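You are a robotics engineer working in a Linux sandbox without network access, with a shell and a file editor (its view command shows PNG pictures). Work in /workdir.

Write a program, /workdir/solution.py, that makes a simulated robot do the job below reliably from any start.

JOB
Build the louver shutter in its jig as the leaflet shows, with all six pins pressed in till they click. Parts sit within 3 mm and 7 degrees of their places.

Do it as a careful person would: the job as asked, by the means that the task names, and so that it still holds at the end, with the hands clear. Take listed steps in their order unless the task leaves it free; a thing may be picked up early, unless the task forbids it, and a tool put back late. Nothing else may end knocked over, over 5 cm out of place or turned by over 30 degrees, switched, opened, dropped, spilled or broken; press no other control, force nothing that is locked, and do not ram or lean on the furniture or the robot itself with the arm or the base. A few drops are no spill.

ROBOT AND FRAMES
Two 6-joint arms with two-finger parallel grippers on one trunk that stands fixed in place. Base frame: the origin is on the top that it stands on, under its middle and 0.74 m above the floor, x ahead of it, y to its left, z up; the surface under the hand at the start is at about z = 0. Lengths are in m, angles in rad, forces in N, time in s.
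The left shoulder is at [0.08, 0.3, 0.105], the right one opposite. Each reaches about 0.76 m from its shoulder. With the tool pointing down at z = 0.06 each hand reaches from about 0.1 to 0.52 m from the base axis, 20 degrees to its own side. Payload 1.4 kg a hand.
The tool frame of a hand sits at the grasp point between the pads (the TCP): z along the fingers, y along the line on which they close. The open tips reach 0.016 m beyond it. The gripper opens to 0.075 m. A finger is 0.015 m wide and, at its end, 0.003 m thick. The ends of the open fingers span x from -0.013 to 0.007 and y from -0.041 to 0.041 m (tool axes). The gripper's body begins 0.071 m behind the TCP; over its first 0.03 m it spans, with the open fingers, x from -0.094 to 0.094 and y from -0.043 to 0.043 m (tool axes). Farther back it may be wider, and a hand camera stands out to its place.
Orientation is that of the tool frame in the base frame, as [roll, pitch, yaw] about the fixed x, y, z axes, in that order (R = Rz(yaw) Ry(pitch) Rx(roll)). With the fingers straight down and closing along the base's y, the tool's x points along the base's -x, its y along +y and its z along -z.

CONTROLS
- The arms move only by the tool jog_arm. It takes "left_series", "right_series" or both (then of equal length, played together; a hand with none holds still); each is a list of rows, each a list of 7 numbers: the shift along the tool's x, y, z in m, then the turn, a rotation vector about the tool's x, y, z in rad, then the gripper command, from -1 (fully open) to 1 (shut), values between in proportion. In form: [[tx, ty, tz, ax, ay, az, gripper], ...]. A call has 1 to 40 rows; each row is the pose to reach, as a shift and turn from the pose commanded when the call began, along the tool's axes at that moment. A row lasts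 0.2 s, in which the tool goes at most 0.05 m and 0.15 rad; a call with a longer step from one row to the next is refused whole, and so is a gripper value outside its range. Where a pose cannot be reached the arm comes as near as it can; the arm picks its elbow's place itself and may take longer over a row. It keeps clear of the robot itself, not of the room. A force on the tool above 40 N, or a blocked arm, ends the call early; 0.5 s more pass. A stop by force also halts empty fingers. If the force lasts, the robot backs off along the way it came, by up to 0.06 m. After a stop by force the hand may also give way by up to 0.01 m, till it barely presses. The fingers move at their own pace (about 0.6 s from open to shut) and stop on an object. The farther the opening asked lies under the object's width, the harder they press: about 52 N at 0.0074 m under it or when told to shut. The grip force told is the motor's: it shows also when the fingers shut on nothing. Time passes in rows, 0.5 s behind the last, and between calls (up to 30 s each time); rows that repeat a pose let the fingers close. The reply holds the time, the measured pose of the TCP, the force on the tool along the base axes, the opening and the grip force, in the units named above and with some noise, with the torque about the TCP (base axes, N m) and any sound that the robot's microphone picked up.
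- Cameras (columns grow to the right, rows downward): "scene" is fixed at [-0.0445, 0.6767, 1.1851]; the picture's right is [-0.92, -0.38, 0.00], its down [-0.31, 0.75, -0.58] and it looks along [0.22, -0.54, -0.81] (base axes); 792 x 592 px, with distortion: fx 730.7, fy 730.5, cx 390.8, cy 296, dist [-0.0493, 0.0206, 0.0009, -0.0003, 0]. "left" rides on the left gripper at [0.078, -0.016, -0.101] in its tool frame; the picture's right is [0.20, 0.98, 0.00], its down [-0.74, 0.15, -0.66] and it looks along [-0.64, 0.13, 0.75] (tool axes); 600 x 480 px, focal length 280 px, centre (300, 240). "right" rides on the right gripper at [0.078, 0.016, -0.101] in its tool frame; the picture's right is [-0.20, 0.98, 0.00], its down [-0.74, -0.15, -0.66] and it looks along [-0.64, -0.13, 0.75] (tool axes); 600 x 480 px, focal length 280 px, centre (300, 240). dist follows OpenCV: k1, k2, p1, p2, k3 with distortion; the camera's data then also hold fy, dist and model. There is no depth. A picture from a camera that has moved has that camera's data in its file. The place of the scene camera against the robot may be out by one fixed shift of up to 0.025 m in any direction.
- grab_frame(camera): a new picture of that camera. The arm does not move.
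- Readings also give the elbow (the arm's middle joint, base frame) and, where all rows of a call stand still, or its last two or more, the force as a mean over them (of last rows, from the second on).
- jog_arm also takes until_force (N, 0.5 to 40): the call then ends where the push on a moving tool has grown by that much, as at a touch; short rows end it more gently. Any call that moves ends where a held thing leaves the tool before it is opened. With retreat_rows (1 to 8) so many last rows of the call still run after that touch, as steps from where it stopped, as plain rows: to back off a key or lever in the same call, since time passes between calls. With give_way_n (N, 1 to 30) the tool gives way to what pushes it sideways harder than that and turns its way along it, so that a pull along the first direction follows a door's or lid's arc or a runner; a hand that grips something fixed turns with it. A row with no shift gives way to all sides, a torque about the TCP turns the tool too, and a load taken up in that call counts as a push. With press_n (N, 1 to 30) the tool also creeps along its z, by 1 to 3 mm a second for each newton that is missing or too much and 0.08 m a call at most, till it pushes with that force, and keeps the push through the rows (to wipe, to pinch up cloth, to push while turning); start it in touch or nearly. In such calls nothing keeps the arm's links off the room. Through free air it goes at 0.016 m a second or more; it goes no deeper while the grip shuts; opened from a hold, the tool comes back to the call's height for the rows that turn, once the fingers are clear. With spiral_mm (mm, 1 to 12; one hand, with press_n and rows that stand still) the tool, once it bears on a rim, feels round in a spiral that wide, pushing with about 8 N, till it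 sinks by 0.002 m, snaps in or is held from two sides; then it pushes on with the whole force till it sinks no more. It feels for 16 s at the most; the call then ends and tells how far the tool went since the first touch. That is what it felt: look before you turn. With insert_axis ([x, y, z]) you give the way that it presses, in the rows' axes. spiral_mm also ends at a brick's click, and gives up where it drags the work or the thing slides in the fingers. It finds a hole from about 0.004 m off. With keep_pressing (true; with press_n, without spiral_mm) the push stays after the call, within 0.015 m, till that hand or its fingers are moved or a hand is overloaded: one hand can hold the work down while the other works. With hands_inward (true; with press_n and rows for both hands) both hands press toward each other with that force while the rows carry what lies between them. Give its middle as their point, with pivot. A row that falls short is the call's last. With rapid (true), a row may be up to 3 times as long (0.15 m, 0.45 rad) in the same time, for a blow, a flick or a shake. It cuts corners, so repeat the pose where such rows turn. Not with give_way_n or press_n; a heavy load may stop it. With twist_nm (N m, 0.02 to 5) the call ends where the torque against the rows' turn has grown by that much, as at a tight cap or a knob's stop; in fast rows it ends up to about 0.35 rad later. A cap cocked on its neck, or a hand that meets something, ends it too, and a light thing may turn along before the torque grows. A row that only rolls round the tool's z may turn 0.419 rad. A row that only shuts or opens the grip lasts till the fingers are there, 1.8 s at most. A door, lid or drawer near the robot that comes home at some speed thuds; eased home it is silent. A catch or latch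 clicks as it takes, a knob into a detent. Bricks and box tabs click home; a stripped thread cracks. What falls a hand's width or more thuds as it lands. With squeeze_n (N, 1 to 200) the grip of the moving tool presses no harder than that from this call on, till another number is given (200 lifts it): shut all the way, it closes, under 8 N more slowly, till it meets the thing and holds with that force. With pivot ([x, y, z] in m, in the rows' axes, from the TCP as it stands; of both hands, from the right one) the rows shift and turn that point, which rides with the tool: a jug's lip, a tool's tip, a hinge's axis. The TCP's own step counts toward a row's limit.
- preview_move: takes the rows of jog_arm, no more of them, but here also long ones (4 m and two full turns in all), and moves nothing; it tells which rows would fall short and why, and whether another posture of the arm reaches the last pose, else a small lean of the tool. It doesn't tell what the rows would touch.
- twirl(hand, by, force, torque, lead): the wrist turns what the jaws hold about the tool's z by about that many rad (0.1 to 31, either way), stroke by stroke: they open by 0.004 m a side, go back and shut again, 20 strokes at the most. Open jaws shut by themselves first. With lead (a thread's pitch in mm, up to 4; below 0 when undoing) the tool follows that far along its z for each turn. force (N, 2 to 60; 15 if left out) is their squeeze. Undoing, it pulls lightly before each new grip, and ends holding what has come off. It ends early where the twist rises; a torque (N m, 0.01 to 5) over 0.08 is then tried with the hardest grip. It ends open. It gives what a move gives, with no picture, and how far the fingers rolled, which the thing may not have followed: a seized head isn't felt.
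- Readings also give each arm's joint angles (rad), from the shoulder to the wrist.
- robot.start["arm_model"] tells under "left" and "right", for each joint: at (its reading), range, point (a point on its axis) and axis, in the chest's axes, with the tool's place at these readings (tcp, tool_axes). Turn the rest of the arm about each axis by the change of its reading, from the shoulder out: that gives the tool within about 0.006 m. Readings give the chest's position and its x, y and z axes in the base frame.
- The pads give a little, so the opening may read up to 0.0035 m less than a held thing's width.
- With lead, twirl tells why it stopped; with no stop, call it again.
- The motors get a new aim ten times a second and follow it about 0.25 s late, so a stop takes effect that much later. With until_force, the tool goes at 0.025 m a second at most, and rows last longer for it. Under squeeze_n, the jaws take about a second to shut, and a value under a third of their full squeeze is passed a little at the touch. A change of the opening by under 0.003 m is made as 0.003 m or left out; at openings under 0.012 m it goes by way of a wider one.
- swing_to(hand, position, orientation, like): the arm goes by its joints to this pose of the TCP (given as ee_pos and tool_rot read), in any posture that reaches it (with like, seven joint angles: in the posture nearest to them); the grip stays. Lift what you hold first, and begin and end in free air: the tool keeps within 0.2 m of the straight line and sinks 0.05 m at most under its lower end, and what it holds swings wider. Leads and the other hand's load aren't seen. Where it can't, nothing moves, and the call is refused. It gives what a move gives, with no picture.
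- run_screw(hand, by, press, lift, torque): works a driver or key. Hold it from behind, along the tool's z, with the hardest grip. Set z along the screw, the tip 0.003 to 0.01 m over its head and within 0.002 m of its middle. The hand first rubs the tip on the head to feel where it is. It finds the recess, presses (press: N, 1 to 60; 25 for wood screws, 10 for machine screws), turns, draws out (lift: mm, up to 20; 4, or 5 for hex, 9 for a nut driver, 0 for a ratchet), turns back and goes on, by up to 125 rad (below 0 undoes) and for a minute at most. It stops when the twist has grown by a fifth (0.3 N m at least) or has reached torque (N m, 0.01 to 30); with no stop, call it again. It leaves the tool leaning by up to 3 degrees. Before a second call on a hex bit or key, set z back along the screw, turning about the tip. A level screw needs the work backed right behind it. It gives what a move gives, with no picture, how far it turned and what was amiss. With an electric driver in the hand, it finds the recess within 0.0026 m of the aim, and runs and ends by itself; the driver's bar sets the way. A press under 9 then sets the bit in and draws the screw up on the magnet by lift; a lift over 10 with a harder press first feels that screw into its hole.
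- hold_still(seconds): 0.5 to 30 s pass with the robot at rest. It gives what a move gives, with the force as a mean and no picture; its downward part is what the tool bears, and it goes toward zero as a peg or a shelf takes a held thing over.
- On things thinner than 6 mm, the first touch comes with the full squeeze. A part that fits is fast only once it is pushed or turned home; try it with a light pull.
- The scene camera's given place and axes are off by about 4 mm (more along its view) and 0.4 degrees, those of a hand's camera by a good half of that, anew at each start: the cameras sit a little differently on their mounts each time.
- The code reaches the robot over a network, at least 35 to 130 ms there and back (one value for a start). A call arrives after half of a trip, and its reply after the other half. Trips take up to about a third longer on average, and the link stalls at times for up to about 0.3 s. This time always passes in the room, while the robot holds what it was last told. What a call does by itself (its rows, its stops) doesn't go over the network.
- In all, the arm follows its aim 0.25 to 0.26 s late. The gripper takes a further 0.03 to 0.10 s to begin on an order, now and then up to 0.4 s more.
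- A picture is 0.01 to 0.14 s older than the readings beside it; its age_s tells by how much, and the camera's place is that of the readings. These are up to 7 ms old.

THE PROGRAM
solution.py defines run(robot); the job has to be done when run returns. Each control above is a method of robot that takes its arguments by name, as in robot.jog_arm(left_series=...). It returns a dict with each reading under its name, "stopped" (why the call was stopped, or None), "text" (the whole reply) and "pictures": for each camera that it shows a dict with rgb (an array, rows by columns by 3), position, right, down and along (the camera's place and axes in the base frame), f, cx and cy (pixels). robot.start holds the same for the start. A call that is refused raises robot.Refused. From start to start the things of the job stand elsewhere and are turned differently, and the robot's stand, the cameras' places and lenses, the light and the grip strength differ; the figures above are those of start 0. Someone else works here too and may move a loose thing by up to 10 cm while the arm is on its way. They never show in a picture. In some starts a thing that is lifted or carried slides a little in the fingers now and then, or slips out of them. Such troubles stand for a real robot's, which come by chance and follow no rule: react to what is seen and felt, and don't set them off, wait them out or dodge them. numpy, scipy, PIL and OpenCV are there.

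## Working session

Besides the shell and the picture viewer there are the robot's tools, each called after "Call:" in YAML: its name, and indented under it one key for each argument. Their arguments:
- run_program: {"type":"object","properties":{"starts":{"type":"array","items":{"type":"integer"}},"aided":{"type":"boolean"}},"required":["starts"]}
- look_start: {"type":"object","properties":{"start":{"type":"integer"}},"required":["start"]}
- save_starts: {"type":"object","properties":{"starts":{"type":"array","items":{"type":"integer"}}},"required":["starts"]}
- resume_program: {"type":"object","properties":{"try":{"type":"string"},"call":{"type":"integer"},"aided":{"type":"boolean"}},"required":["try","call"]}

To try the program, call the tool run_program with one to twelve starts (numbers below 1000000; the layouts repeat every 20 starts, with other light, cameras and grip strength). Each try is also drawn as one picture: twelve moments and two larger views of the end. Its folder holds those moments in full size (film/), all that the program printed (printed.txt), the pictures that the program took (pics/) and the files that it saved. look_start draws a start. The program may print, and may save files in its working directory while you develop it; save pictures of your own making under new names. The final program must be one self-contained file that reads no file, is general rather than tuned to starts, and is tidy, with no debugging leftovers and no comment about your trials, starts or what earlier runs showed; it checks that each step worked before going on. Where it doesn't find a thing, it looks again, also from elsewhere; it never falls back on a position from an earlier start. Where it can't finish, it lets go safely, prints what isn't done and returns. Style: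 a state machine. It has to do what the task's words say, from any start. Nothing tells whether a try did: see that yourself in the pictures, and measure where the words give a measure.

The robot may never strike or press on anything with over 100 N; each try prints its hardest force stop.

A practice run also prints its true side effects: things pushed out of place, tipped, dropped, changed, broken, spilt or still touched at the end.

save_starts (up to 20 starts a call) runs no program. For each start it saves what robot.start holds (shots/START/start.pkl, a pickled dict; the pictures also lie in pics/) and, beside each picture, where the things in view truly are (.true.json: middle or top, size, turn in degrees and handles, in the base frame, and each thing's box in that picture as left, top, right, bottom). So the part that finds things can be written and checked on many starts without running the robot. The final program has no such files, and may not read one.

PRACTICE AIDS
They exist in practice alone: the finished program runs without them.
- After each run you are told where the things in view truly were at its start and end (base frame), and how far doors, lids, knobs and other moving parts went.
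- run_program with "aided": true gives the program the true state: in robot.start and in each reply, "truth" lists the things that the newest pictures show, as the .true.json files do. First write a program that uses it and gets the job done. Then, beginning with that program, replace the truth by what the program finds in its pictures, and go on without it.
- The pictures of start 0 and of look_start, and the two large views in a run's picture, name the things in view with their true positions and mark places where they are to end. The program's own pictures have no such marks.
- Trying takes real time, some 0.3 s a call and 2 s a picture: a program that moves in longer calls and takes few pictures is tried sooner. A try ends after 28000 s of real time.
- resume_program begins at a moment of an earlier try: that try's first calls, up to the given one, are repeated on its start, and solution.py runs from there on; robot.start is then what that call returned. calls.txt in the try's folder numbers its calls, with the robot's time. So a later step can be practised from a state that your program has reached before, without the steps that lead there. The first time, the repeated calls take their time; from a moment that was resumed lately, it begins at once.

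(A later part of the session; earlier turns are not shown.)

```bash
cd /workdir; cat src/f_plan.py
```

```text
# ---------------------------------------------------------------- grips and plans

HALF_TURNS = np.array([np.eye(4)] + [pose(rotation=turn(np.pi * axis)) for axis in (X, Y, Z)])
SPINS = np.array([pose(rotation=turn(angle * DEG * Z)) for angle in range(0, 360, 10)])


class Grip:
    """A way to hold a part: the tool's pose in the part's frame, and the way back in the tool's own."""

    def __init__(self, place, away, width, opening, cost, spot):
        self.pose, self.away, self.width, self.opening, self.cost, self.spot = place, away, width, opening, cost, spot

    def on(self, part_pose, back=0.0):
        return part_pose @ self.pose @ pose(back * self.away)

    def turned(self, symmetry):
        return Grip(symmetry @ self.pose, self.away, self.width, self.opening, self.cost, self.spot)


def plank_grips(shape, spot, opening, depths, alongs):
    """Grips on a plank's "sides", as it is fitted, or on its "top" and bottom; earlier values are preferred."""
    quarter = int(spot == "top")
    width, height = np.roll(shape.boxes[0, 1, 1:], quarter)
    grips = []
    for (i, along), (k, depth), pitch in product(enumerate(alongs), enumerate(depths), np.arange(-3, 7) * 0.1):
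        R = upright(0, pitch)
        place = pose((along * MM - TIP * R[0, 2], 0, height - depth * MM - np.min(TIP_CORNERS @ R[2])), R)
        grips.append(Grip(pose(rotation=turn(quarter * 90 * DEG * X)) @ place, R[2], 2 * width, opening * MM,
                          0.2 * i + 0.3 * k + abs(pitch) + 2 * pitch ** 2 + quarter, spot))
    return grips


def pin_grips():
    """Grips from the side on a pin's "shank" or "head", and from the "end" on its head."""
    grips = []
    pad = np.array([finger_slice(z, 1, 0)[k] for z in np.arange(-8, 15.6, 0.5) for k in (0, 2)]) * MM
    level = pose(rotation=turn(90 * DEG * Y))
    for backward, pitch, depth in product((0, 1), np.arange(-20, 41, 10) * DEG, (5, 3.5)):
        R = upright(np.pi * backward, pitch)
        along, _, height = R @ pad.T
        lift = -depth * MM - height.min()
        at_axis, by_head = along[height + lift < 0], along[height + lift < 7.5 * MM]
        cost = 0.2 * (5 - depth) + 0.5 * abs(pitch)
        shift = 2.2 * MM - by_head.min()
        contact = 11.8 * MM - shift - at_axis.min()
        if contact > 4.5 * MM:
            grips.append(Grip(level @ pose((shift, 0, lift), R), R[2], 5.6 * MM, 14 * MM,
                              cost + 0.5 * backward + 0.1 * (9.6 - contact / MM), "shank"))
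        grips.append(Grip(level @ pose((0.5 * MM - at_axis.max(), 0, lift), R), R[2], 15 * MM, 23 * MM, cost + 1.5 * (1 - backward), "head"))
    for tilt in np.array([0, 10, 20, 30, 38, 44]) * DEG:
        R = turn(tilt * Y) @ DOWN
        point = np.array([(1 + 6 * tilt) * MM, 0, TIP])
        origin = point + R[:, 2] * (np.min((TIP_CORNERS - point) @ R[:, 2]) - 1.5 * MM)
        grips.append(Grip(inverse(pose(origin, R)), R[:, 2], 15 * MM, 24 * MM, 3 * tilt ** 2, "end"))
    return grips


class Kind:
    """What there is to know for handling one kind of part; lengths count along a seat's z."""

    def __init__(self, symmetries, grips, hover, shortfall=0.0):
        self.symmetries, self.basic_grips, self.hover, self.shortfall = symmetries, grips, hover, shortfall
        self.grips = [grip.turned(symmetry) for grip in grips for symmetry in symmetries]


KINDS = {
    "rail": Kind(HALF_TURNS, plank_grips(RAIL, "sides", 48, (13,), (-15, 0, 15, -35, 35))
                 + plank_grips(RAIL, "top", 46, (13,), (0, -35, 35)), 0.045),
    "slat": Kind(HALF_TURNS, plank_grips(SLAT, "sides", 22, (9, 6), (-15, 0, 15, -35, 35))
                 + plank_grips(SLAT, "top", 43, (8, 4.5), (0, -25, 25, -45, 45)), 0.068, 0.023),
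    "strip": Kind(HALF_TURNS, plank_grips(STRIP, "sides", 46, (6,), (0, -20, 20, -45, 45))
                  + plank_grips(STRIP, "top", 24, (12,), (0, -50, 50)), 0.03),
    "pin": Kind(SPINS, pin_grips(), 0.035),
}


def hand_room(tools, opening, bodies):
    """How far the hand stays from the bodies at the tightest of the poses."""
    return clearance(apply_each(np.array(tools), hand_points(round(opening / MM))), bodies).min()


def obstacles(arm, part):
    return [body for body in arm.scene if body.kind != "hand" and body is not part]


def shortfall(arm, part, seat, in_hand, width):
    """How far before its seat a part has to be let go for the hand to stay clear; None if too far."""
    for short in np.r_[np.arange(0, KINDS[part.kind].shortfall, 3 * MM), KINDS[part.kind].shortfall]:
        if hand_room([seat @ pose(short * Z) @ inverse(in_hand)], width, obstacles(arm, part)) > (0.5 * MM if short else -0.5 * MM):
            return short
    return None


def berth(arm, part, seat, in_hand, width):
    """The cost of fitting a part as it lies in a hand, and its pose in the hand as the seat has it."""
    kind = KINDS[part.kind]
    grips = kind.symmetries @ inverse(in_hand)
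    ease = np.minimum(*(arm.model.ease(seat @ pose(height * Z) @ grips) for height in (0, kind.hover)))
    ease[(seat @ grips)[:, 2, 2] > -0.55] = -1
    for k in np.argsort(-ease)[:6]:
        short = shortfall(arm, part, seat, inverse(grips[k]), width) if ease[k] > 0 else None
        if short is not None:
            return 3 * (0.35 - ease[k]) + 10 * short, inverse(grips[k])
    return np.inf, None


def fitting_grips(arm, part, seat):
    """The grips with which an arm could fit a part, the cheapest first."""
    found = []
    for grip in sorted((g for g in KINDS[part.kind].basic_grips if g.spot in ("sides", "end")), key=lambda g: g.cost):
        if len(found) < 8:
            cost = berth(arm, part, seat, inverse(grip.pose), grip.width)[0]
            found += [(cost + grip.cost, grip)] if cost < np.inf else []
    return sorted(found, key=lambda f: f[0])


def pick_grips(arm, part):
    """The grips with which an arm reaches a resting part from above, each with its cost, the cheapest first."""
    grips = [grip for grip in KINDS[part.kind].grips if part.pose[2, :3] @ grip.pose[:3, 2] < -0.65]
    if not grips:
        return []
    tools = np.array([[grip.on(part.pose, back) for grip in grips] for back in (0, 0.035)])
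    ease = arm.model.ease(tools).min(0)
    costs = np.array([grip.cost for grip in grips]) + 3 * (0.35 - ease) + 2 * np.abs(tools[0, :, 2, 1])
    for failure in arm.failures:
        costs += np.exp(-np.sum(((tools[0] - failure)[:, :3] / (0.7, 0.7, 0.7, 0.03)) ** 2, (1, 2)))
    return [(costs[k], grips[k]) for k in np.argsort(costs) if ease[k] > 0]


def pick_room(arm, part, grip):
    tools = [shifted(grip.on(part.pose, back * MM), 2 * MM * Z) for back in (0, 7, 15, 30)]
    return hand_room(tools, grip.opening, obstacles(arm, part)) + part.leeway


def plan_pick(arms, parts, seat):
    """The part, arm and grip with which a seat is filled most easily, handovers included; planks go by their turn."""
    final = {arm: min([cost for cost, _ in fitting_grips(arm, parts[0], seat)] + [9]) for arm in arms}
    options = []
    for part, (arm, other) in product(parts, (arms, arms[::-1])):
        for cost, grip in pick_grips(arm, part):
            passed = {"shank": 1 + final[other], "head": 1.5 + final[arm]}.get(grip.spot, min(1 + final[other], 2 + final[arm]))
            cost += part.doubt + (0 if part.kind == "pin" else 4 * parts.index(part))
            options.append((cost + (0 if grip.spot == "sides" else passed), cost, passed, part, arm, grip))
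    best, plan = np.inf, None
    for least, cost, passed, part, arm, grip in sorted(options, key=lambda o: o[0]):
        if least >= best:
            break
        room = pick_room(arm, part, grip)
        if room > 1.2 * MM:
            direct = berth(arm, part, seat, inverse(grip.pose), grip.width)[0] if grip.spot == "sides" else np.inf
            cost += min(direct, passed) + 0.4 * max(4 - room / MM, 0)
            if cost < best:
                best, plan = cost, (part, arm, grip)
    return plan


def plan_press(arms, part, seat):
    """The arm whose shut fingertips get at the top of a seated part most easily, and the part's pose in its hand."""
    top = apply(seat, part.shape.boxes[:, 1, 2].max() * Z)
    tools = np.array([pose(top, upright(yaw * DEG, pitch)) @ pose((-1 * MM, 0, -TIP)) for yaw in range(0, 360, 30) for pitch in (0, 0.2, 0.4)])
    room = np.array([hand_room([tool], 0, obstacles(arms[0], part)) for tool in tools])
    merit = np.array([arm.model.ease(tools) + 50 * np.minimum(room, 2 * MM) - 0.5 * tools[:, 2, 2] for arm in arms])
    which, k = np.unravel_index(merit.argmax(), merit.shape)
    return arms[which], inverse(tools[k]) @ seat


def room_between_hands(giver, grip):
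    """The least gap between the hands while a grip takes over what the giver holds."""
    giving, part = pose(Z), pose(Z) @ giver.in_hand
    closed = [Body("hand", hand_shape(round(width / MM)), T) for width, T in ((giver.grip.width, giving), (grip.width, grip.on(part)))]
    coming = hand_room([grip.on(part, back * MM) for back in (0, 12, 35)], grip.opening, closed[:1])
    if coming < 2 * MM:
        return coming
    return min(coming, hand_room([giving @ pose(back * MM * giver.grip.away) for back in (0, 12, 35)], giver.grip.opening, closed[1:]))


def meeting(giver, taker, options):
    """The best of the taker's grips, and a pose in the air at which both hands reach the part at ease."""
    middle = apply(giver.model.base, (0.27, 0, 0.16))
    giving = np.array([inverse(giver.in_hand) @ pose(back * giver.grip.away) for back in (0, 0.05)])

    def score(places, chosen):
        total = -2 * places[:, 2, 3] - 0.25 * np.array([options[k][0] for k in chosen])
        taking = np.array([[grip.on(np.eye(4), back) for _, grip in options] for back in (0, 0.06)])[:, chosen]
        ease = []
        for arm, tools in ((giver, places @ giving[:, None]), (taker, places @ taking)):
            ease.append(arm.model.ease(tools).min(0))
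            lowest = apply_each(tools[0], HAND_CORNERS)[..., 2].min(1)
            total += 0.12 * -(tools[0] @ arm.mount)[:, 2, 2] - 10 * np.maximum(0.085 - lowest, 0)
        return total + ease[0] + ease[1] + np.where(np.minimum(*ease) > 0.03, 0, 3 * np.minimum(*ease) - 1), np.minimum(*ease)

    count = 4000
    places = poses(middle + RANDOM.uniform(-1, 1, (count, 3)) * (0.07, 0.1, 0.05), Rotation.from_quat(RANDOM.normal(size=(count, 4))).as_matrix())
    chosen = RANDOM.integers(len(options), size=count)
    for size in (0.3, 0.15, 0.07):
        order = np.argsort(-score(places, chosen)[0])[:30]
        order = np.r_[order, np.repeat(order, 30)]
        nudge = size * RANDOM.normal(size=(len(order), 6)) * (np.arange(len(order)) >= 30)[:, None]
        places = poses(np.clip(places[order, :3, 3] + 0.1 * nudge[:, :3], middle - (0.09, 0.14, 0.06), middle + (0.09, 0.14, 0.07)),
                       Rotation.from_rotvec(nudge[:, 3:]).as_matrix() @ places[order, :3, :3])
        chosen = chosen[order]
    total, ease = score(places, chosen)
    around = obstacles(giver, giver.held)
    for k in np.argsort(-total)[:150]:
        grip = options[chosen[k]][1]
        tools = [grip.on(places[k], back) for back in (0, 0.06)] + list(places[k] @ giving)
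        if ease[k] > 0.03 and min(hand_room(tools, 0.03, around), clearance(apply(places[k], giver.held.shape.points), around).min()) > 0.02:
            return grip, places[k]
    return None


def plan_pass(giver, taker, seat):
    """A handover after which the taker can fit the part, or else one that lets the giver take it anew."""
    kind = KINDS[giver.held.kind]
    relays = [(grip.cost, grip) for grip in kind.basic_grips if grip.spot in ("sides", "shank") and grip.cost < 0.45]
    for wanted in (fitting_grips(taker, giver.held, seat), relays):
        options = []
        for (cost, basic), symmetry in product(wanted, kind.symmetries[::max(len(kind.symmetries) // 12, 1)]):
            grip = basic.turned(symmetry)
            room = room_between_hands(giver, grip) if cost < wanted[0][0] + 1 else 0
            crossed = 1 - abs((giver.in_hand @ grip.pose)[1, 1]) if giver.held.kind == "pin" else 1
            if room > 2 * MM:
                options.append((cost + 0.5 * max(4.5 - room / MM, 0) + 0.05 * max(10 - room / MM, 0) - 0.5 * crossed, grip))
        plan = meeting(giver, taker, sorted(options, key=lambda o: o[0])[:16]) if options else None
        if plan is not None:
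            return plan
    return None


def vantage(arms, targets, weights, reach):
    """The arm and pose from which a camera has most of the weighted targets in view within a range."""
    count, best = 500, (0, None, None)
    spots = targets[RANDOM.choice(len(targets), count, p=weights / weights.sum())]
    for arm in arms:
        spots[:, 2] = np.maximum(reach * RANDOM.uniform(0.3, 0.45, count), 0.085)
        places = spots + RANDOM.normal(size=(count, 3)) * (0.05, 0.05, 0)
        outward = places - apply(arm.model.base, arm.chain.points[0])
        yaws = np.arctan2(outward[:, 1], outward[:, 0]) + RANDOM.normal(0, 0.6, count)
        tools = poses(places, [upright(yaw, pitch) for yaw, pitch in zip(yaws, RANDOM.uniform(-0.35, 0.6, count))])
        view = arm.view_of(arm.robot.start["pictures"][arm.side])
        for tool in tools[arm.model.ease(tools) > 0.05]:
            view.camera = tool @ arm.mount
            sight = targets - view.eye
            distance = np.linalg.norm(sight, axis=1)
            gain = np.sum(weights * view.shows(view.project(targets), 25) * (distance < reach) * -sight[:, 2] / distance)
            if gain > best[0] and hand_room([tool], arm.opening, obstacles(arm, None)) > 0.025:
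                best = gain, arm, tool
    if best[1] is None:
        raise Trouble("no camera gets a view")
    return best[1:]


def resting_place(arm):
    """A pose of the tool at which what it holds lies level and free, away from the frame."""
    part, count = arm.held, 1500
    around, points = obstacles(arm, part), apply(arm.in_hand, part.shape.filling)
    spots = RANDOM.uniform((-0.16, -0.52, 0), (0.22, 0.52, 0), (count, 3))
    level = min((upright(0, pitch) for pitch in np.arange(-0.7, 0.9, 0.02)), key=lambda R: np.ptp(points @ R[2]))
    tools = poses(spots, turns(Z, RANDOM.uniform(-np.pi, np.pi, count)) @ level)
    thirds = depths(tools, points, around).reshape(count, 3, -1).max(2)
    tools[:, 2, 3] = np.maximum(thirds.max(1), depths(tools, TIP_CORNERS, around).max(1)) + 1 * MM
    even = tools[:, 2, 3] - thirds[:, [0, 2]].min(1) < (12 if part.kind == "pin" else 3.5) * MM
    outside = np.all(np.any(np.abs(apply_each(tools, points)[..., :2]) > (0.125, 0.21), axis=2), axis=1)
    tools = tools[even & outside & (arm.model.ease(tools) > 0.1)]
    others = [body for body in around if body.kind not in ("jig", "frame")]
    for least in (0.02, 0.005):
        for tool in tools[np.argsort(-arm.model.ease(tools))]:
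            if clearance(apply(tool, points) + 0.03 * Z, around).min() > 0.02 and clearance(apply(tool, points), others, False).min() > least \
                    and hand_room([shifted(tool, 3 * MM * Z)], arm.grip.opening, around) > 2 * MM:
                return tool
    raise Trouble(f"there is no place to put the {part.kind} down")
```

```bash
cd /workdir; cat src/g_skills.py
```

```text
# ---------------------------------------------------------------- skills

def plausible(match, body, others, least):
    """Whether a picture bears a match out, and it does not just repeat another part of the same kind."""
    middle, alike = apply(match.motion, body.pose[None, :3, 3]), [other for other in others if other.kind == body.kind]
    return match.count >= 15 and match.share >= least and clearance(middle, alike, table=False)[0] > 1 * MM


def refine(arm, view, body, covariances, pivot=None, least=0.6):
    """Moves a body to where the view shows it and tells whether it did; a wider search has to fit clearly better."""
    others = [other for other in arm.scene if other is not body]
    if body is arm.held and body.shape.hulls:
        view = copy(view)
        view.hidden = np.zeros_like(view.hidden)
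    else:
        others.remove(arm.hand)
    best = Match()
    for covariance in covariances:
        match = locate_body(view, body, others, covariance, pivot)
        if plausible(match, body, others, least) and match.merit > best.merit + 12:
            best = match
        least = max(least, 0.7)
    body.pose = best.motion @ body.pose
    if body is arm.held:
        arm.hold(body, inverse(arm.tool) @ body.pose)
    return best.count > 0


def check_held(arm, view):
    """Measures how the held part lies in the fingers, also if it has slid there."""
    axes, pivot = arm.tool[:3, :3], (arm.held.pose if arm.held.kind == "pin" else arm.tool)[:3, 3]
    near, far, very_far = (spread((along, 0.3, deep), (0.3, tilt, 0.3), axes)
                           for along, deep, tilt in (arm.play * np.array([2, 1.3, 1.5]), (9, 4, 6), (14, 8, 18)))
    found = refine(arm, view, arm.held, [near, far], pivot, 0.55) or refine(arm, view, arm.held, [very_far], pivot, 0.7)
    arm.play = 0.5 if found else arm.play
    return found


def look_at_frame(arm, frame):
    """A picture by which the frame, with all that is fitted in it, is brought up to date."""
    view, before = arm.look(frame), frame.pose
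    if view.oriented and refine(arm, view, frame, [FRAME_PLAY]):
        for body in arm.scene:
            if body.fitted:
                body.pose = frame.pose @ inverse(before) @ body.pose
    return view


def find_plank(views, part, around):
    """Looks for a plank where it last lay and wherever the first of the views has something unaccounted for."""
    best = -np.inf, part.rest
    for guess in [part.rest] + plank_guesses(views[0], part.shape, around):
        ray = np.r_[unit(guess[:3, 3] - views[0].eye), 0, 0, 0] * 3 * MM
        part.pose, covariance = guess, spread((7, 3, 3), (10, 3, 3), guess[:3, :3]) + np.outer(ray, ray)
        matches = {}
        for view in views + views[::-1]:
            match = matches[view] = locate_body(view, part, around, covariance)
            covariance = np.linalg.inv(np.linalg.inv(covariance) + 0.3 * match.information) + spread(0.8, 0.4)
            found = plausible(match, part, around, 0.72) and match.count >= 40
            part.pose = match.motion @ part.pose
        merit = sum(max(match.merit, -30) for match in matches.values())
        if found and merit > best[0]:
            best = merit, part.pose
    part.pose = best[1]
    return best[0] > -np.inf


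def find_pins(view, around):
    """The pins in a picture that are not known yet."""
    pins = []
    for head in round_spots(view, around, 10):
        share, found = fit_pin(view, head, around)
        if share > 0.7 and all(np.linalg.norm(gap(found, pin.pose)[:3]) > 9 * MM for pin in around + pins if pin.kind == "pin"):
            pins.append(Body("pin", PIN, found))
            pins[-1].doubt = 10 * max(0.9 - share, 0)
    return pins


def misfit(part, seat):
    """How far, at its worst, a part is beside its seat and how far it stands proud of it."""
    local, points = inverse(seat) @ part.pose, part.shape.filling
    if part.kind == "pin":
        points = points * Z
    else:
        local = max(local @ HALF_TURNS, key=np.trace)
    moves = apply(local, points) - points
    return np.abs(moves[:, :2]).max(), moves[:, 2].max()


def squared(in_hand, grip, kind):
    """A part's pose in the hand once the pads have squared it and brought it to the middle."""
    R, middle = in_hand[:3, :3], in_hand[:3, 3]
    if kind == "pin":
        return pose(middle * (1, 0, 1), turn(np.cross(R[:, 2], unit(R[:, 2] * (1, 0, 1)))) @ R)
    face = R @ grip.pose[:3, 1]
    return pose(middle * (1, 0, 1), turn(np.cross(face, Y)) @ R)


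def close_on(arm, part, grip):
    """Shuts the fingers and makes sure by their opening that they hold the part."""
    arm.open_to(0)
    excess = arm.opening - grip.width + 1 * MM
    rolled = part.kind == "rail" and part.strayed and abs(abs(excess) - 2 * MM) < 0.8 * MM
    if rolled:
        part.pose = part.pose @ pose(rotation=turn(90 * DEG * X))
    if rolled or abs(excess) > 2.5 * MM:
        arm.let_go(grip.opening)
        raise Trouble(f"the fingers do not have the {part.kind} as planned")
    arm.hold(part, squared(inverse(arm.tool) @ part.pose, grip, part.kind))
    arm.play = 1.3


def sight(arm, part, loose):
    """Looks for a resting part where it is taken to lie, and a little way round."""
    def doubt(size):
        tilt = spread(0.01, (3, 3, 4 * size)) if part.kind == "pin" else spread(0.01, size * np.array([0.6, 0.3, 0.6]), part.pose[:3, :3])
        askew = spread(2, (5, 2, 1), part.pose[:3, :3]) if part.strayed else 0
        return spread((1.5 * size, 1.5 * size, 0.3 + 0.2 * size), 0.01) + tilt + askew

    view = arm.look()
    if not (refine(arm, view, part, [doubt(loose), doubt(3.5)], least=0.65) or refine(arm, view, part, [doubt(7)], least=0.75)):
        raise Missing(part)
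    part.rest = part.pose


def pick_up(arm, part, grip):
    planned, arm.asked, arm.grip = part.pose, grip.opening, grip
    arm.failures.append(grip.on(planned))
    arm.travel(grip.on(part.pose, 0.03))
    sight(arm, part, 1.3)
    change = gap(planned, part.pose)
    if np.linalg.norm(change[:3]) + 0.05 * np.linalg.norm(change[3:]) > 12 * MM or pick_room(arm, part, grip) < 0.5 * MM:
        raise Trouble(f"the {part.kind} lies otherwise than planned for")
    with arm.backing_off(0.035):
        if part.kind != "rail" and grip.opening - grip.width < 16 * MM:
            arm.settle(grip.on(part.pose, 0.013))
            sight(arm, part, 0.6)
        arm.creep(grip.on(part.pose), step=0.003)
        close_on(arm, part, grip)
    arm.failures.pop()
    arm.withdraw(0.04)
    check_held(arm, arm.look())


def put_down(arm):
    part, tool = arm.held, resting_place(arm)
    arm.travel(shifted(tool, 0.035 * Z))
    arm.look()
    arm.creep(tool, step=0.003)
    arm.let_go(arm.grip.opening)
    part.rest = part.pose
    arm.rise(0.04)


def hand_over(giver, taker, grip, place):
    part = giver.held
    giver.travel(place @ inverse(giver.in_hand))
    check_held(giver, giver.look())
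    taker.asked, taker.grip = grip.opening, grip
    taker.travel(grip.on(part.pose, 0.045))
    with taker.backing_off(0.04):
        seen = refine(taker, taker.look(), part, [spread(2, 1), spread(6, 2)])
        taker.settle(grip.on(part.pose, 0.016))
        if not refine(taker, taker.snap(), part, [spread(1.5, 0.7), spread(4, 1.5)]) and (part.kind == "pin" or not seen):
            raise Trouble(f"the {taker.side} camera does not show the {part.kind} in the other hand")
        taker.creep(grip.on(part.pose), step=0.003)
        close_on(taker, part, grip)
    giver.let_go(giver.grip.opening)
    giver.withdraw(0.045)
    taker.jog([taker.aim])


class Fitting:
    """Brings a part to its seat in the frame; offsets are in mm along the seat's axes."""

    def __init__(self, arm, frame, seat, part):
        self.arm, self.frame, self.seat, self.part = arm, frame, seat, part

    @property
    def far(self):
        """Which end of a plank points away from the camera."""
        return -np.sign(self.arm.in_hand[0, 0])

    def goal(self, x, y, z, tilt=0.0):
        return self.frame.pose @ self.seat @ place(x, y, z, turn(-tilt * DEG * Y)) @ inverse(self.arm.in_hand)

    def height(self, along=0):
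        return apply(inverse(self.frame.pose @ self.seat) @ self.arm.tool @ self.arm.in_hand, along * MM * X)[2] / MM

    def check(self):
        view = look_at_frame(self.arm, self.frame)
        if not view.oriented or not check_held(self.arm, view):
            raise Trouble(f"the picture does not show both the frame and the {self.part.kind} in the hand")
        return view

    def approach(self, x, y, near, tilt=0.0):
        self.check()
        self.arm.settle(self.goal(x, y, near, tilt))
        return self.check()

    def push(self, *offsets, step=0.0015, highest=np.inf):
        self.arm.play = 1.3
        free = self.arm.creep(*(self.goal(*offset) for offset in offsets), step=step, strained=True)
        if not free or self.height() > highest:
            raise Trouble(f"the {self.part.kind} does not go in")

    def fit(self):
        """Fits the held part and lets it go, or else draws it out again."""
        hover = KINDS[self.part.kind].hover / MM
        self.arm.travel(self.goal(0, 0, hover))
        try:
            opening = getattr(self, self.part.kind)()
        except Trouble:
            self.arm.slide(self.arm.tool @ pose((hover - self.height()) * MM * self.arm.in_hand[:3, 2]), step=0.004)
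            raise
        self.arm.let_go(opening)
        self.part.fitted = True
        self.arm.withdraw(0.035)

    def rail(self):
        """The near end goes into its pocket first and is drawn against its back; then the far end comes down."""
        far = self.far
        self.approach(3 * far, 0, 36, 4 * far)
        self.push((3 * far, 0, 34, 4 * far), (3 * far, 0, 25, 4 * far), (-4 * far, 0, 25, 4 * far), step=0.001)
        self.push((-3 * far, 0, 18), step=0.001, highest=22)
        self.push((0, 0, 14), (0, 0, -2), step=0.002, highest=3.5)
        return 0.04

    def slat(self):
        """Like the rail. Where the hand has no room to follow, it is let go in its grooves and slides home."""
        short = shortfall(self.arm, self.part, self.frame.pose @ self.seat, self.arm.in_hand, self.arm.grip.width)
        if short is None:
            raise Trouble("the hand has no room at this slat's grooves")
        far, short = self.far, short / MM
        self.approach(1.5 * far, -1, 50, 5 * far)
        self.push((1.5 * far, -1, 48, 5 * far), (1.5 * far, -0.8, 33, 5 * far), (-8 * far, -1, 33, 5 * far))
        self.push((-7 * far, -1, 23), step=0.001)
        self.check()
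        if max(self.height(-76), self.height(76)) > 29.5:
            raise Trouble("the slat does not enter its grooves")
        if short < 20:
            self.push((0, 0, 20), (0, 0, short), step=0.002, highest=short + 6)
        return 0.012

    def strip(self):
        """It comes down a little outside and slides in against the frame's end rails."""
        out = np.sign(self.seat[:3, 3] @ self.seat[:3, 1])
        self.approach(0, 3 * out, 9)
        self.push((0, 3 * out, 1), (0, -1.5 * out, 0.5), (0, -1.5 * out, -1), step=0.001)
        return 0.04

    def pin(self):
        """Its point goes into the strip's hole first and draws that over the frame's."""
        view, seat = self.approach(0, 0, 20), self.frame.pose @ self.seat
        strip = min((body for body in self.arm.scene if body.kind == "strip"), key=lambda body: np.linalg.norm(gap(seat, body.pose)[:3]))
        refine(self.arm, view, strip, [spread((size, size, 0.2), (0.1, 0.1, 0.3 * size)) for size in (0.7, 3)])
        holes = apply(inverse(seat) @ strip.pose, np.outer((-170, 0, 170), X) * MM)[:, :2] / MM
        x, y = min(holes, key=np.linalg.norm)
        self.push((x, y, 18), (x, y, 10.5), (0, 0, 10), (0, 0, 6.5), highest=10)
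        self.click()
        return 0.022

    def click(self):
        """Pushes harder step by step till the pin clicks, and eases off again."""
        for depth in range(1, -15, -3):
            if not self.arm.creep(self.goal(0, 0, depth), step=0.0015, strained=True) or "snap" in self.arm.heard or self.arm.force > 33:
                break
        self.arm.slide(self.goal(0, 0, self.height() + 1))

    def press(self, proud):
        """Pushes a part that stands proud home with the shut fingertips."""
        self.arm.asked = 0
        self.arm.travel(self.goal(0, 0, proud + 25))
        look_at_frame(self.arm, self.frame)
        self.arm.settle(self.goal(0, 0, proud + 4))
        if self.part.kind == "pin":
            self.click()
        else:
            self.arm.creep(self.goal(0, 0, -2), step=0.0015, strained=True)
        self.arm.slide(self.goal(0, 0, proud + 25))
```

```bash
cd /workdir; cat src/h_machine.py; cat dev/rec.py dev/t_modes.py; cat tmp/st.py tmp/ed.py
```

```text
# ---------------------------------------------------------------- the state machine

class Job:
    """One seat to fill."""

    def __init__(self, kind, seat, name):
        self.kind, self.seat, self.name = kind, seat, name
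        self.part, self.done = None, False
        self.presses = self.attempts = 0


class Builder:
    """Each state is a method that does one step and returns the next state.

    find_jig > calibrate > choose > [search] > fetch > route > [hand_over] > fit > check > judge > [press] > choose ... > finish
    Any trouble leads to recover, and too much of it to give_up."""

    TOUR = ((0.3, 0.0, 0.0, 0.05, 0.0), (0.24, 0.45, 0.7, 0.0, 0.0), (0.36, 0.7, -0.5, 0.3, 0.0),
            (0.42, 0.85, 0.0, 0.75, 0.0), (0.34, 0.3, 0.2, 0.2, 0.6), (0.28, 0.1, -0.3, 0.1, -0.45))
    GROUND = np.array(list(product(np.arange(-0.2, 0.3, 0.02), np.arange(-0.58, 0.59, 0.02), [0.02])))
    MOST_STEPS, MOST_SETBACKS, MOST_LOOKS = 400, 10, 14

    def __init__(self, robot):
        self.robot, self.scene = robot, kit()
        self.frame = self.scene[1]
        self.arms = [Arm(robot, side, self.scene) for side in ("left", "right")]
        self.jobs = [Job("rail", RAIL_SEAT, "middle rail")]
        for kind, seats in (("slat", SLAT_SEATS), ("strip", STRIP_SEATS), ("pin", PIN_SEATS)):
            self.jobs += [Job(kind, seat, f"{kind} {k + 1}") for k, seat in enumerate(seats)]
        self.job = self.plan = self.trouble = self.worker = None
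        self.lost = []
        self.setbacks = self.looks = 0
        self.hopes = {kind: np.full(len(self.GROUND), 0.003) for kind in KINDS}     # where a search is worth while
        self.hopes["pin"][(self.GROUND[:, 0] > -0.15) & (np.abs(self.GROUND[:, 1] + 0.365) < 0.18)] = 1
        self.patience = {"rail": 0, "slat": 0, "strip": 0, "pin": 8}                # looks to spend while there are other parts

    @property
    def seat(self):
        return self.frame.pose @ self.job.seat

    @property
    def holder(self):
        return next((arm for arm in self.arms if arm.held is not None), None)

    def other(self, arm):
        return self.arms[1 - self.arms.index(arm)]

    def loose(self):
        return [body for body in self.scene if body.kind == self.job.kind and not body.fitted]

    def lose(self, part):
        self.scene.remove(part)
        self.lost.append(part)
        part.fitted = part.aloft = False
        distance = np.linalg.norm(self.GROUND[:, :2] - part.pose[:2, 3], axis=1)
        self.hopes[part.kind] += 3 * np.exp(-(distance / (0.09 + 0.3 * part.shape.boxes[0, 1, 0])) ** 2)
        self.patience[part.kind] = max(self.patience[part.kind], 4)

    def survey(self, targets, weights):
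        """Takes the better placed camera to where it sees most of the targets."""
        arm, tool = vantage(self.arms, targets, weights, 0.27)
        self.other(arm).park()
        arm.asked = FULL_OPENING
        arm.travel(tool)
        return arm

    def run(self, state):
        for _ in range(self.MOST_STEPS):
            try:
                state = state()
            except (Trouble, ValueError, self.robot.Refused) as trouble:
                self.trouble, state = trouble, self.recover
            if state is None:
                break
        self.finish()

    def find_jig(self):
        """Each arm finds the jig in its first picture, or else from other places above the table."""
        for arm, outward in zip(self.arms, (1, -1)):
            places = [(0.3, 0.3, 0.15), (0.27, 0.17, 0.17), (0.36, 0.24, 0.2)]
            while not arm.find_jig(arm.picture()):
                if not places:
                    raise Trouble("the jig is not to be seen")
                arm.jog([pose(np.multiply(places.pop(0), (1, outward, 1)), DOWN)])
        return self.calibrate

    def calibrate(self):
        """Each arm looks at the jig from a few postures, well above it, and learns its own errors."""
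        for arm, inward in zip(self.arms, (-1, 1)):
            sightings = 0
            for radius, bearing, roll, pitch, lean in self.TOUR:
                R = turn(inward * bearing * Z)
                T = pose(arm.chain.points[0] * (1, 1, 0) + radius * R[:, 0] + 0.14 * Z,
                         R @ turn(inward * lean * X) @ upright(inward * roll, pitch))
                arm.travel(arm.model.base @ T)
                sightings += arm.look().oriented
            arm.park()
            if sightings < 4:
                raise Trouble("the jig is not where it seemed to be")
        return self.choose

    def choose(self):
        job = next((job for job in self.jobs if not job.done), None)
        if job is None:
            return None
        if job is not self.job:
            self.job, self.setbacks, self.looks = job, 0, 0
        parts = self.loose()
        known = sum(body.kind == job.kind and (body.fitted or body.doubt < 0.8) for body in self.scene)
        if not parts or self.patience[job.kind] > 0 and known < sum(other.kind == job.kind for other in self.jobs):
            return self.search
        self.plan = plan_pick(self.arms, parts, self.seat)
        if self.plan is None:
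            for part in parts:
                part.leeway += 1 * MM
                if part.leeway > 3.5 * MM:
                    self.lose(part)
            raise Trouble(f"no hand gets at a {job.kind}")
        return self.fetch

    def search(self):
        """One look at the likeliest place that has not been looked at."""
        kind, hopes = self.job.kind, self.hopes[self.job.kind]
        self.looks += 1
        self.patience[kind] -= 1
        if self.looks > self.MOST_LOOKS and not self.loose():
            self.trouble = f"no {kind} is to be found"
            return self.give_up
        arm = self.survey(self.GROUND, hopes)
        view, around = arm.look(), obstacles(arm, None)
        hopes[view.shows(view.project(self.GROUND), 20) & (np.linalg.norm(self.GROUND - view.eye, axis=1) < 0.27)] *= 0.25
        if kind == "pin":
            for pin in find_pins(view, around):
                pin.doubt += 0.5 * sum(np.linalg.norm(gap(pin.pose, old.pose)[:3]) < 12 * MM for old in self.lost)
                self.scene.append(pin)
            return self.choose
        part = next(part for part in self.lost if part.kind == kind)
        if not find_plank([view], part, around):
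            return self.choose
        part.rest, points = part.pose, apply(part.pose, part.shape.filling)
        if not find_plank([self.survey(points, np.ones(len(points))).look(), view], part, around):
            return self.choose
        self.lost.remove(part)
        self.scene.insert(2, part)
        part.rest, part.strayed, part.leeway = part.pose, True, 0
        return self.judge if part is self.job.part else self.choose

    def fetch(self):
        part, arm, grip = self.plan
        self.job.part, self.job.attempts = None, 0
        self.other(arm).park()
        pick_up(arm, part, grip)
        return self.route

    def route(self):
        """Decides whether the hand that holds the part can fit it, has to hand it over, or had better take it anew."""
        arm = self.holder
        self.other(arm).park()
        self.job.attempts += 1
        if self.job.attempts > 5:
            return self.put_down
        in_hand = berth(arm, arm.held, self.seat, arm.in_hand, arm.grip.width)[1]
        if in_hand is not None:
            arm.hold(arm.held, in_hand)
            return self.fit
        self.plan = plan_pass(arm, self.other(arm), self.seat)
        return self.put_down if self.plan is None else self.hand_over

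    def hand_over(self):
        hand_over(self.holder, self.other(self.holder), *self.plan)
        return self.route

    def put_down(self):
        put_down(self.holder)
        raise Trouble("the part has to be taken anew")

    def fit(self):
        self.worker = self.holder
        self.job.part, self.job.presses, self.worker.heard = self.worker.held, 0, ""
        Fitting(self.worker, self.frame, self.job.seat, self.job.part).fit()
        return self.check

    def check(self):
        """A pin is home once it has clicked; anything else is looked at, if need be from several sides."""
        arm, part, seat = self.worker, self.job.part, self.seat
        part.pose = part.rest = seat
        if part.kind == "pin" and "snap" in arm.heard:
            self.job.done = True
            return self.choose
        if part.kind == "slat":
            overhead = (pose(seat[:3, 3] + (-0.015, -back, 0.075), turn(lean * DEG * X) @ DOWN) for lean, back in ((15, 0.02), (35, 0.04)))
            arm.travel(next(filter(arm.reaches, overhead), arm.tool))
        near = spread((0.7, 1, 0.7), (1.5, 0.3, 0.3), seat[:3, :3])
        wide = spread((2, 2, 10), (2, 2, 1) if part.kind == "strip" else (3, 4, 2), seat[:3, :3])
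        for again in (False, True, True):
            if again:
                points = apply(seat, part.shape.filling)
                arm = self.survey(points, np.ones(len(points)))
            if refine(arm, look_at_frame(arm, self.frame), part, [near, wide], least=0.68):
                return self.judge
        raise Missing(part)

    def judge(self):
        job = self.job
        beside, proud = misfit(job.part, self.seat)
        job.part.fitted = beside < 3 * MM
        if job.part.fitted and proud < 2.5 * MM and (job.kind != "pin" or job.presses > 1):
            job.done = True
            return self.choose
        if job.part.fitted and job.presses < 3:
            return self.press
        job.part.fitted = False
        self.scene.insert(2, self.scene.pop(self.scene.index(job.part)))
        raise Trouble(f"the {job.name} is not in its seat")

    def press(self):
        part = self.job.part
        self.job.presses += 1
        self.worker, in_hand = plan_press(self.arms, part, self.seat)
        self.worker.in_hand, self.worker.heard = in_hand, ""
        self.other(self.worker).park()
        Fitting(self.worker, self.frame, self.job.seat, part).press(max(misfit(part, self.seat)[1] / MM, 2))
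        return self.check

    def recover(self):
        """Gets the hands clear, notes what has gone missing, and takes the job up where it stands."""
        print("trouble:", self.trouble)
        self.setbacks += 1
        if isinstance(self.trouble, Missing):
            self.lose(self.trouble.part)
        if self.setbacks > self.MOST_SETBACKS:
            return self.give_up
        if self.job is None:
            return self.find_jig
        for arm in self.arms:
            arm.jog([arm.aim] * 2)
            if arm.tool[2, 3] < 0.075:
                arm.rise(0.02)
        if self.holder is not None:
            return self.route
        return self.check if self.job.part is not None and self.job.part.fitted and not self.job.done else self.choose

    def give_up(self):
        print("giving up:", self.trouble)
        return None

    def finish(self):
        """Lays down what is still held, takes the hands clear and tells what is not done."""
        for arm in self.arms if self.job is not None else ():
            for step in [put_down] * 2 + [Arm.park] * 2:
                try:
                    if step is Arm.park or arm.held is not None:
                        step(arm)
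                except (Trouble, ValueError, self.robot.Refused) as trouble:
                    print("trouble:", trouble)
        undone = [job.name for job in self.jobs if not job.done]
        print("not done: " + ", ".join(undone) if undone else "the shutter is built")


def run(robot):
    builder = Builder(robot)
    builder.run(builder.find_jig)

# ---- development recorder
import pickle, time, sys, traceback
np.set_printoptions(precision=2, suppress=True, linewidth=200)
LOG, VIEWS, SAVES, OUT, last_view = [], [], {}, open('log.txt', 'w'), [None]
BEGUN, CAP_SECONDS = time.time(), 4300
def md(g): return np.asarray(g) * np.r_[[1e3] * 3, [1 / DEG] * 3]
def fm(v, p=1): return '[' + ' '.join('%.*f' % (p, x) for x in v) + ']'
def note(*a): print(REC.n, *a, file=OUT, flush=True)
class Rec:
    def __init__(self, robot):
        self.r, self.start, self.n, self.Refused, self.t = robot, robot.start, 0, robot.Refused, 0
    def __getattr__(self, name):
        def call(**kw):
            self.n += 1
            if time.time() - BEGUN > CAP_SECONDS or self.n > 1800: raise RuntimeError('development cap reached')
            out = getattr(self.r, name)(**kw)
            if name != 'grab_frame':
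                self.t = out['t']
                LOG.append(('call', self.n, name, kw, {k: v for k, v in out.items() if k != 'pictures'}))
                extra = [l for l in out['text'].split('\n') if l and not l.startswith(('t:', 'left_', 'right_', 'chest', 'left joints', 'right joints'))]
                if extra: note('   TEXT', extra)
            elif out.get('truth'):
                LOG.append(('pic', self.n, kw['camera'], out.get('truth')))
            return out
        return call
def callers(): return '<'.join(f.name for f in traceback.extract_stack()[::-1] if not f.name.startswith('w_') and f.name not in ('callers', 'look', 'snap', 'look_at_frame'))[:28].split('<run')[0]
def record(arm, view):
    VIEWS[-1].update(camera=view.camera.copy(), tool=arm.tool, opening=arm.opening, mount=arm.mount, scene=[(b.kind, b.pose.copy(), b.fixed) for b in arm.scene], hands=[b.shape.boxes[0, :, 1] for b in arm.scene if b.kind == 'hand'])
def patch():
    global refine, locate_body, locate_camera
    snap, orient, creep, refine0, lb, lc = Arm.snap, Arm.orient, Arm.creep, refine, locate_body, locate_camera
    last = {'m': Match()}
    def w_snap(arm):
        view = last_view[0] = snap(arm); VIEWS.append(dict(tag=callers(), n=REC.n, h=arm.side, f=view.focal)); record(arm, view); return view
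    def w_lb(*a, **k): last['m'] = lb(*a, **k); last.setdefault('all', []).append(last['m']); return last['m']
    def w_lc(*a, **k): last['m'] = lc(*a, **k); return last['m']
    def w_orient(arm, view, *a):
        old = arm.tool; ok = orient(arm, view, *a); record(arm, view); m = last['m']
        note('  ', arm.side[0], VIEWS[-1]['tag'], 'orient', 'ok' if ok else 'FAILED', m.count, '%.2f' % m.share, fm(md(gap(old, arm.tool)))); return ok
    def w_refine(arm, view, body, *a, **k):
        old = body.pose; last['all'] = []; ok = refine0(arm, view, body, *a, **k); record(arm, view); g = gap(old, body.pose)
        if body is arm.held or body.kind == 'pin' and body.pose[2, 3] > 0.08: R = arm.tool[:3, :3]; g = np.r_[g[:3] @ R, g[3:] @ R]
        if body.kind != 'frame' or not ok: note('     ', body.kind, 'held' if body is arm.held else 'at ' + fm(body.pose[:3, 3] / MM), 'ok' if ok else 'FAILED', ' / '.join('%d %.2f %.0f' % (m.count, m.share, m.merit) for m in last['all']), fm(md(g)))
        return ok
    def w_creep(arm, *goals, **k):
        ok = creep(arm, *goals, **k); note('  ', arm.side[0], callers(), 'miss', fm(md(gap(goals[-1], arm.tool))), 'F', fm(arm.reply[arm.side + '_wrist_force']), arm.opening); return ok
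    Arm.snap, Arm.orient, Arm.creep, refine, locate_body, locate_camera = w_snap, w_orient, w_creep, w_refine, w_lb, w_lc
import io
def shared(): return dict(robot=REC, PIN=PIN, LEAFLET=LEAFLET, WALL=WALL, RAIL=RAIL, SLAT=SLAT, STRIP=STRIP, **{c.__name__: c for c in (Shape, Body, Arm, Chain, Calibration, Grip, Job)})
def freeze(b, state):
    names = {id(v): k for k, v in shared().items()}
    class P(pickle.Pickler):
        def persistent_id(s, o): return names.get(id(o), 'reply' if isinstance(o, dict) and 'left_ee_pos' in o else None)
    f = io.BytesIO(); P(f).dump({k: v for k, v in vars(b).items() if k not in STATES + ['trouble']})
    import zlib
    return dict(state=state, job=b.job.name if b.job else None, blob=zlib.compress(f.getvalue()))
def thaw(b, s):
    import zlib
    class U(pickle.Unpickler):
        def persistent_load(u, k): return REC.r.start if k == 'reply' else shared()[k]
    vars(b).update(U(io.BytesIO(zlib.decompress(s['blob']))).load())
RESUME = None
def tweak(b): pass
def run(robot):
    global REC
    REC = Rec(robot); patch()
    if RESUME: REC.start = RESUME['start']; REC.n = RESUME['n']
    b = Builder(REC); tweak(b)
    def wrap(name, f):
        def w_state():
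            note('%s t=%.0f cpu=%.0f' % (name.upper(), REC.t, time.process_time()), b.job.name if b.job else '', b.trouble if name == 'recover' else '')
            if name in ('choose', 'route', 'search', 'press'): SAVES[REC.n] = freeze(b, name)
            if name == 'fetch': note('  plan', b.plan[1].side, b.plan[2].spot, '%.2f' % b.plan[2].cost, fm(b.plan[0].pose[:3, 3] / MM), fm(b.plan[2].on(b.plan[0].pose)[:3, 2], 2))
            if name == 'hand_over': note('  plan', b.plan[0].spot, '%.2f' % b.plan[0].cost, fm(b.plan[1][:3, 3] / MM), fm(b.plan[0].on(b.plan[1])[:3, 2], 2))
            if name == 'judge': note('  OFF', b.job.name, fm(md(gap(np.eye(4), inverse(b.seat) @ b.job.part.pose))), fm(np.array(misfit(b.job.part, b.seat)) / MM))
            if name == 'recover' and not isinstance(b.trouble, Trouble): note(''.join(traceback.format_exception(b.trouble)))
            known = list(b.scene)
            nxt = f()
            if name == 'search':
                if VIEWS: record([a for a in b.arms if a.side == VIEWS[-1]['h']][0], last_view[0])
                for x in b.scene:
                    if x not in known: note('  FOUND', x.kind, fm(x.pose[:3, 3] / MM), fm(turn_of(x.pose[:3, :3]) / DEG, 0), 'doubt %.1f' % x.doubt)
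            return nxt
        return w_state
    for name in STATES:
        if hasattr(b, name): setattr(b, name, wrap(name, getattr(b, name)))
    try:
        if RESUME: thaw(b, RESUME['save'])
        b.run(getattr(b, RESUME['save']['state'] if RESUME else 'find_jig'))
    except Exception:
        note(traceback.format_exc()); raise
    finally:
        pickle.dump((LOG, VIEWS, SAVES, REC.start), open('log.pkl', 'wb'))
STATES = 'find_jig calibrate choose search fetch route hand_over fit check judge recover finish press put_down give_up'.split()
SETS = dict(
    P=(['strip 1', 'strip 2'] + ['pin %d' % k for k in range(1, 7)], {}),
    A=(['middle rail', 'slat 1', 'slat 5', 'strip 1'], {'slat 1': (0.003, 0.004, 0, 0), 'slat 5': (0, -0.005, 0, 2), 'strip 1': (0.008, 0.02, 0, 4)}),
    B=(['middle rail', 'slat 6', 'slat 9', 'slat 10', 'strip 1'], {'slat 6': (0.0, -0.005, 0.0, 0), 'slat 9': (0.0, 0.004, 0.0, -3), 'strip 1': (0.02, -0.03, 0, -3)}),
    D=(None, {'slat 2': (0.0, -0.005, 0.0, 0), 'slat 7': (0.0, 0.004, 0.0, -3), 'strip 2': (-0.01, -0.02, 0, -3), 'pin 2': (0, 0, 0, 0)}),
    F=(None, {}))
pick_up0 = pick_up
def tweak(b):
    global pick_up
    s = b.robot.start
    mode = MODES.get(str(list(s['left_ee_pos']) + list(s['right_ee_pos']) + [round(s['pictures']['left']['f'], 1)]), 'F')
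    names, drops = SETS[mode]; note('MODE', mode)
    for j in b.jobs: j.done = names is not None and j.name not in names
    if mode == 'B': b.scene[5:15] = b.scene[10:15] + b.scene[5:10]
    def pick_up(arm, part, grip):
        pick_up0(arm, part, grip)
        d = drops.pop(b.job.name, None)
        if d:
            arm.creep(about(arm.tool[:3, 3], np.r_[d[:3], 0, 0, d[3] * DEG]) @ arm.tool, step=0.004); arm.let_go(grip.opening); raise Missing(part)
from dev import *
import io,zlib
class FakeRobot:
    class Refused(Exception): pass
def state(run,n=None):
    L=pickle.load(open(sorted(glob.glob(f'/workdir/runs/{run}/log.pkl'))[-1],'rb'))
    if n is None: return [(n,s['state'],s['job']) for n,s in L[2].items()]
    r=FakeRobot(); r.start=L[3]
    sh=dict(robot=r,PIN=PIN,LEAFLET=LEAFLET,WALL=WALL,RAIL=RAIL,SLAT=SLAT,STRIP=STRIP,**{c.__name__:c for c in (Shape,Body,Arm,Chain,Calibration,Grip,Job)})
    class U(pickle.Unpickler):
        def persistent_load(u,k): return r.start if k=='reply' else sh[k]
    b=Builder.__new__(Builder); vars(b).update(U(io.BytesIO(zlib.decompress(L[2][n]['blob']))).load()); return b
def fm(v,p=1): return '['+' '.join('%.*f'%(p,x) for x in v)+']'
def sub(path, old, new, count=1):
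    path='/workdir/'+path
    s=open(path).read(); assert old in s, (path, old); open(path,'w').write(s.replace(old,new,count))
```

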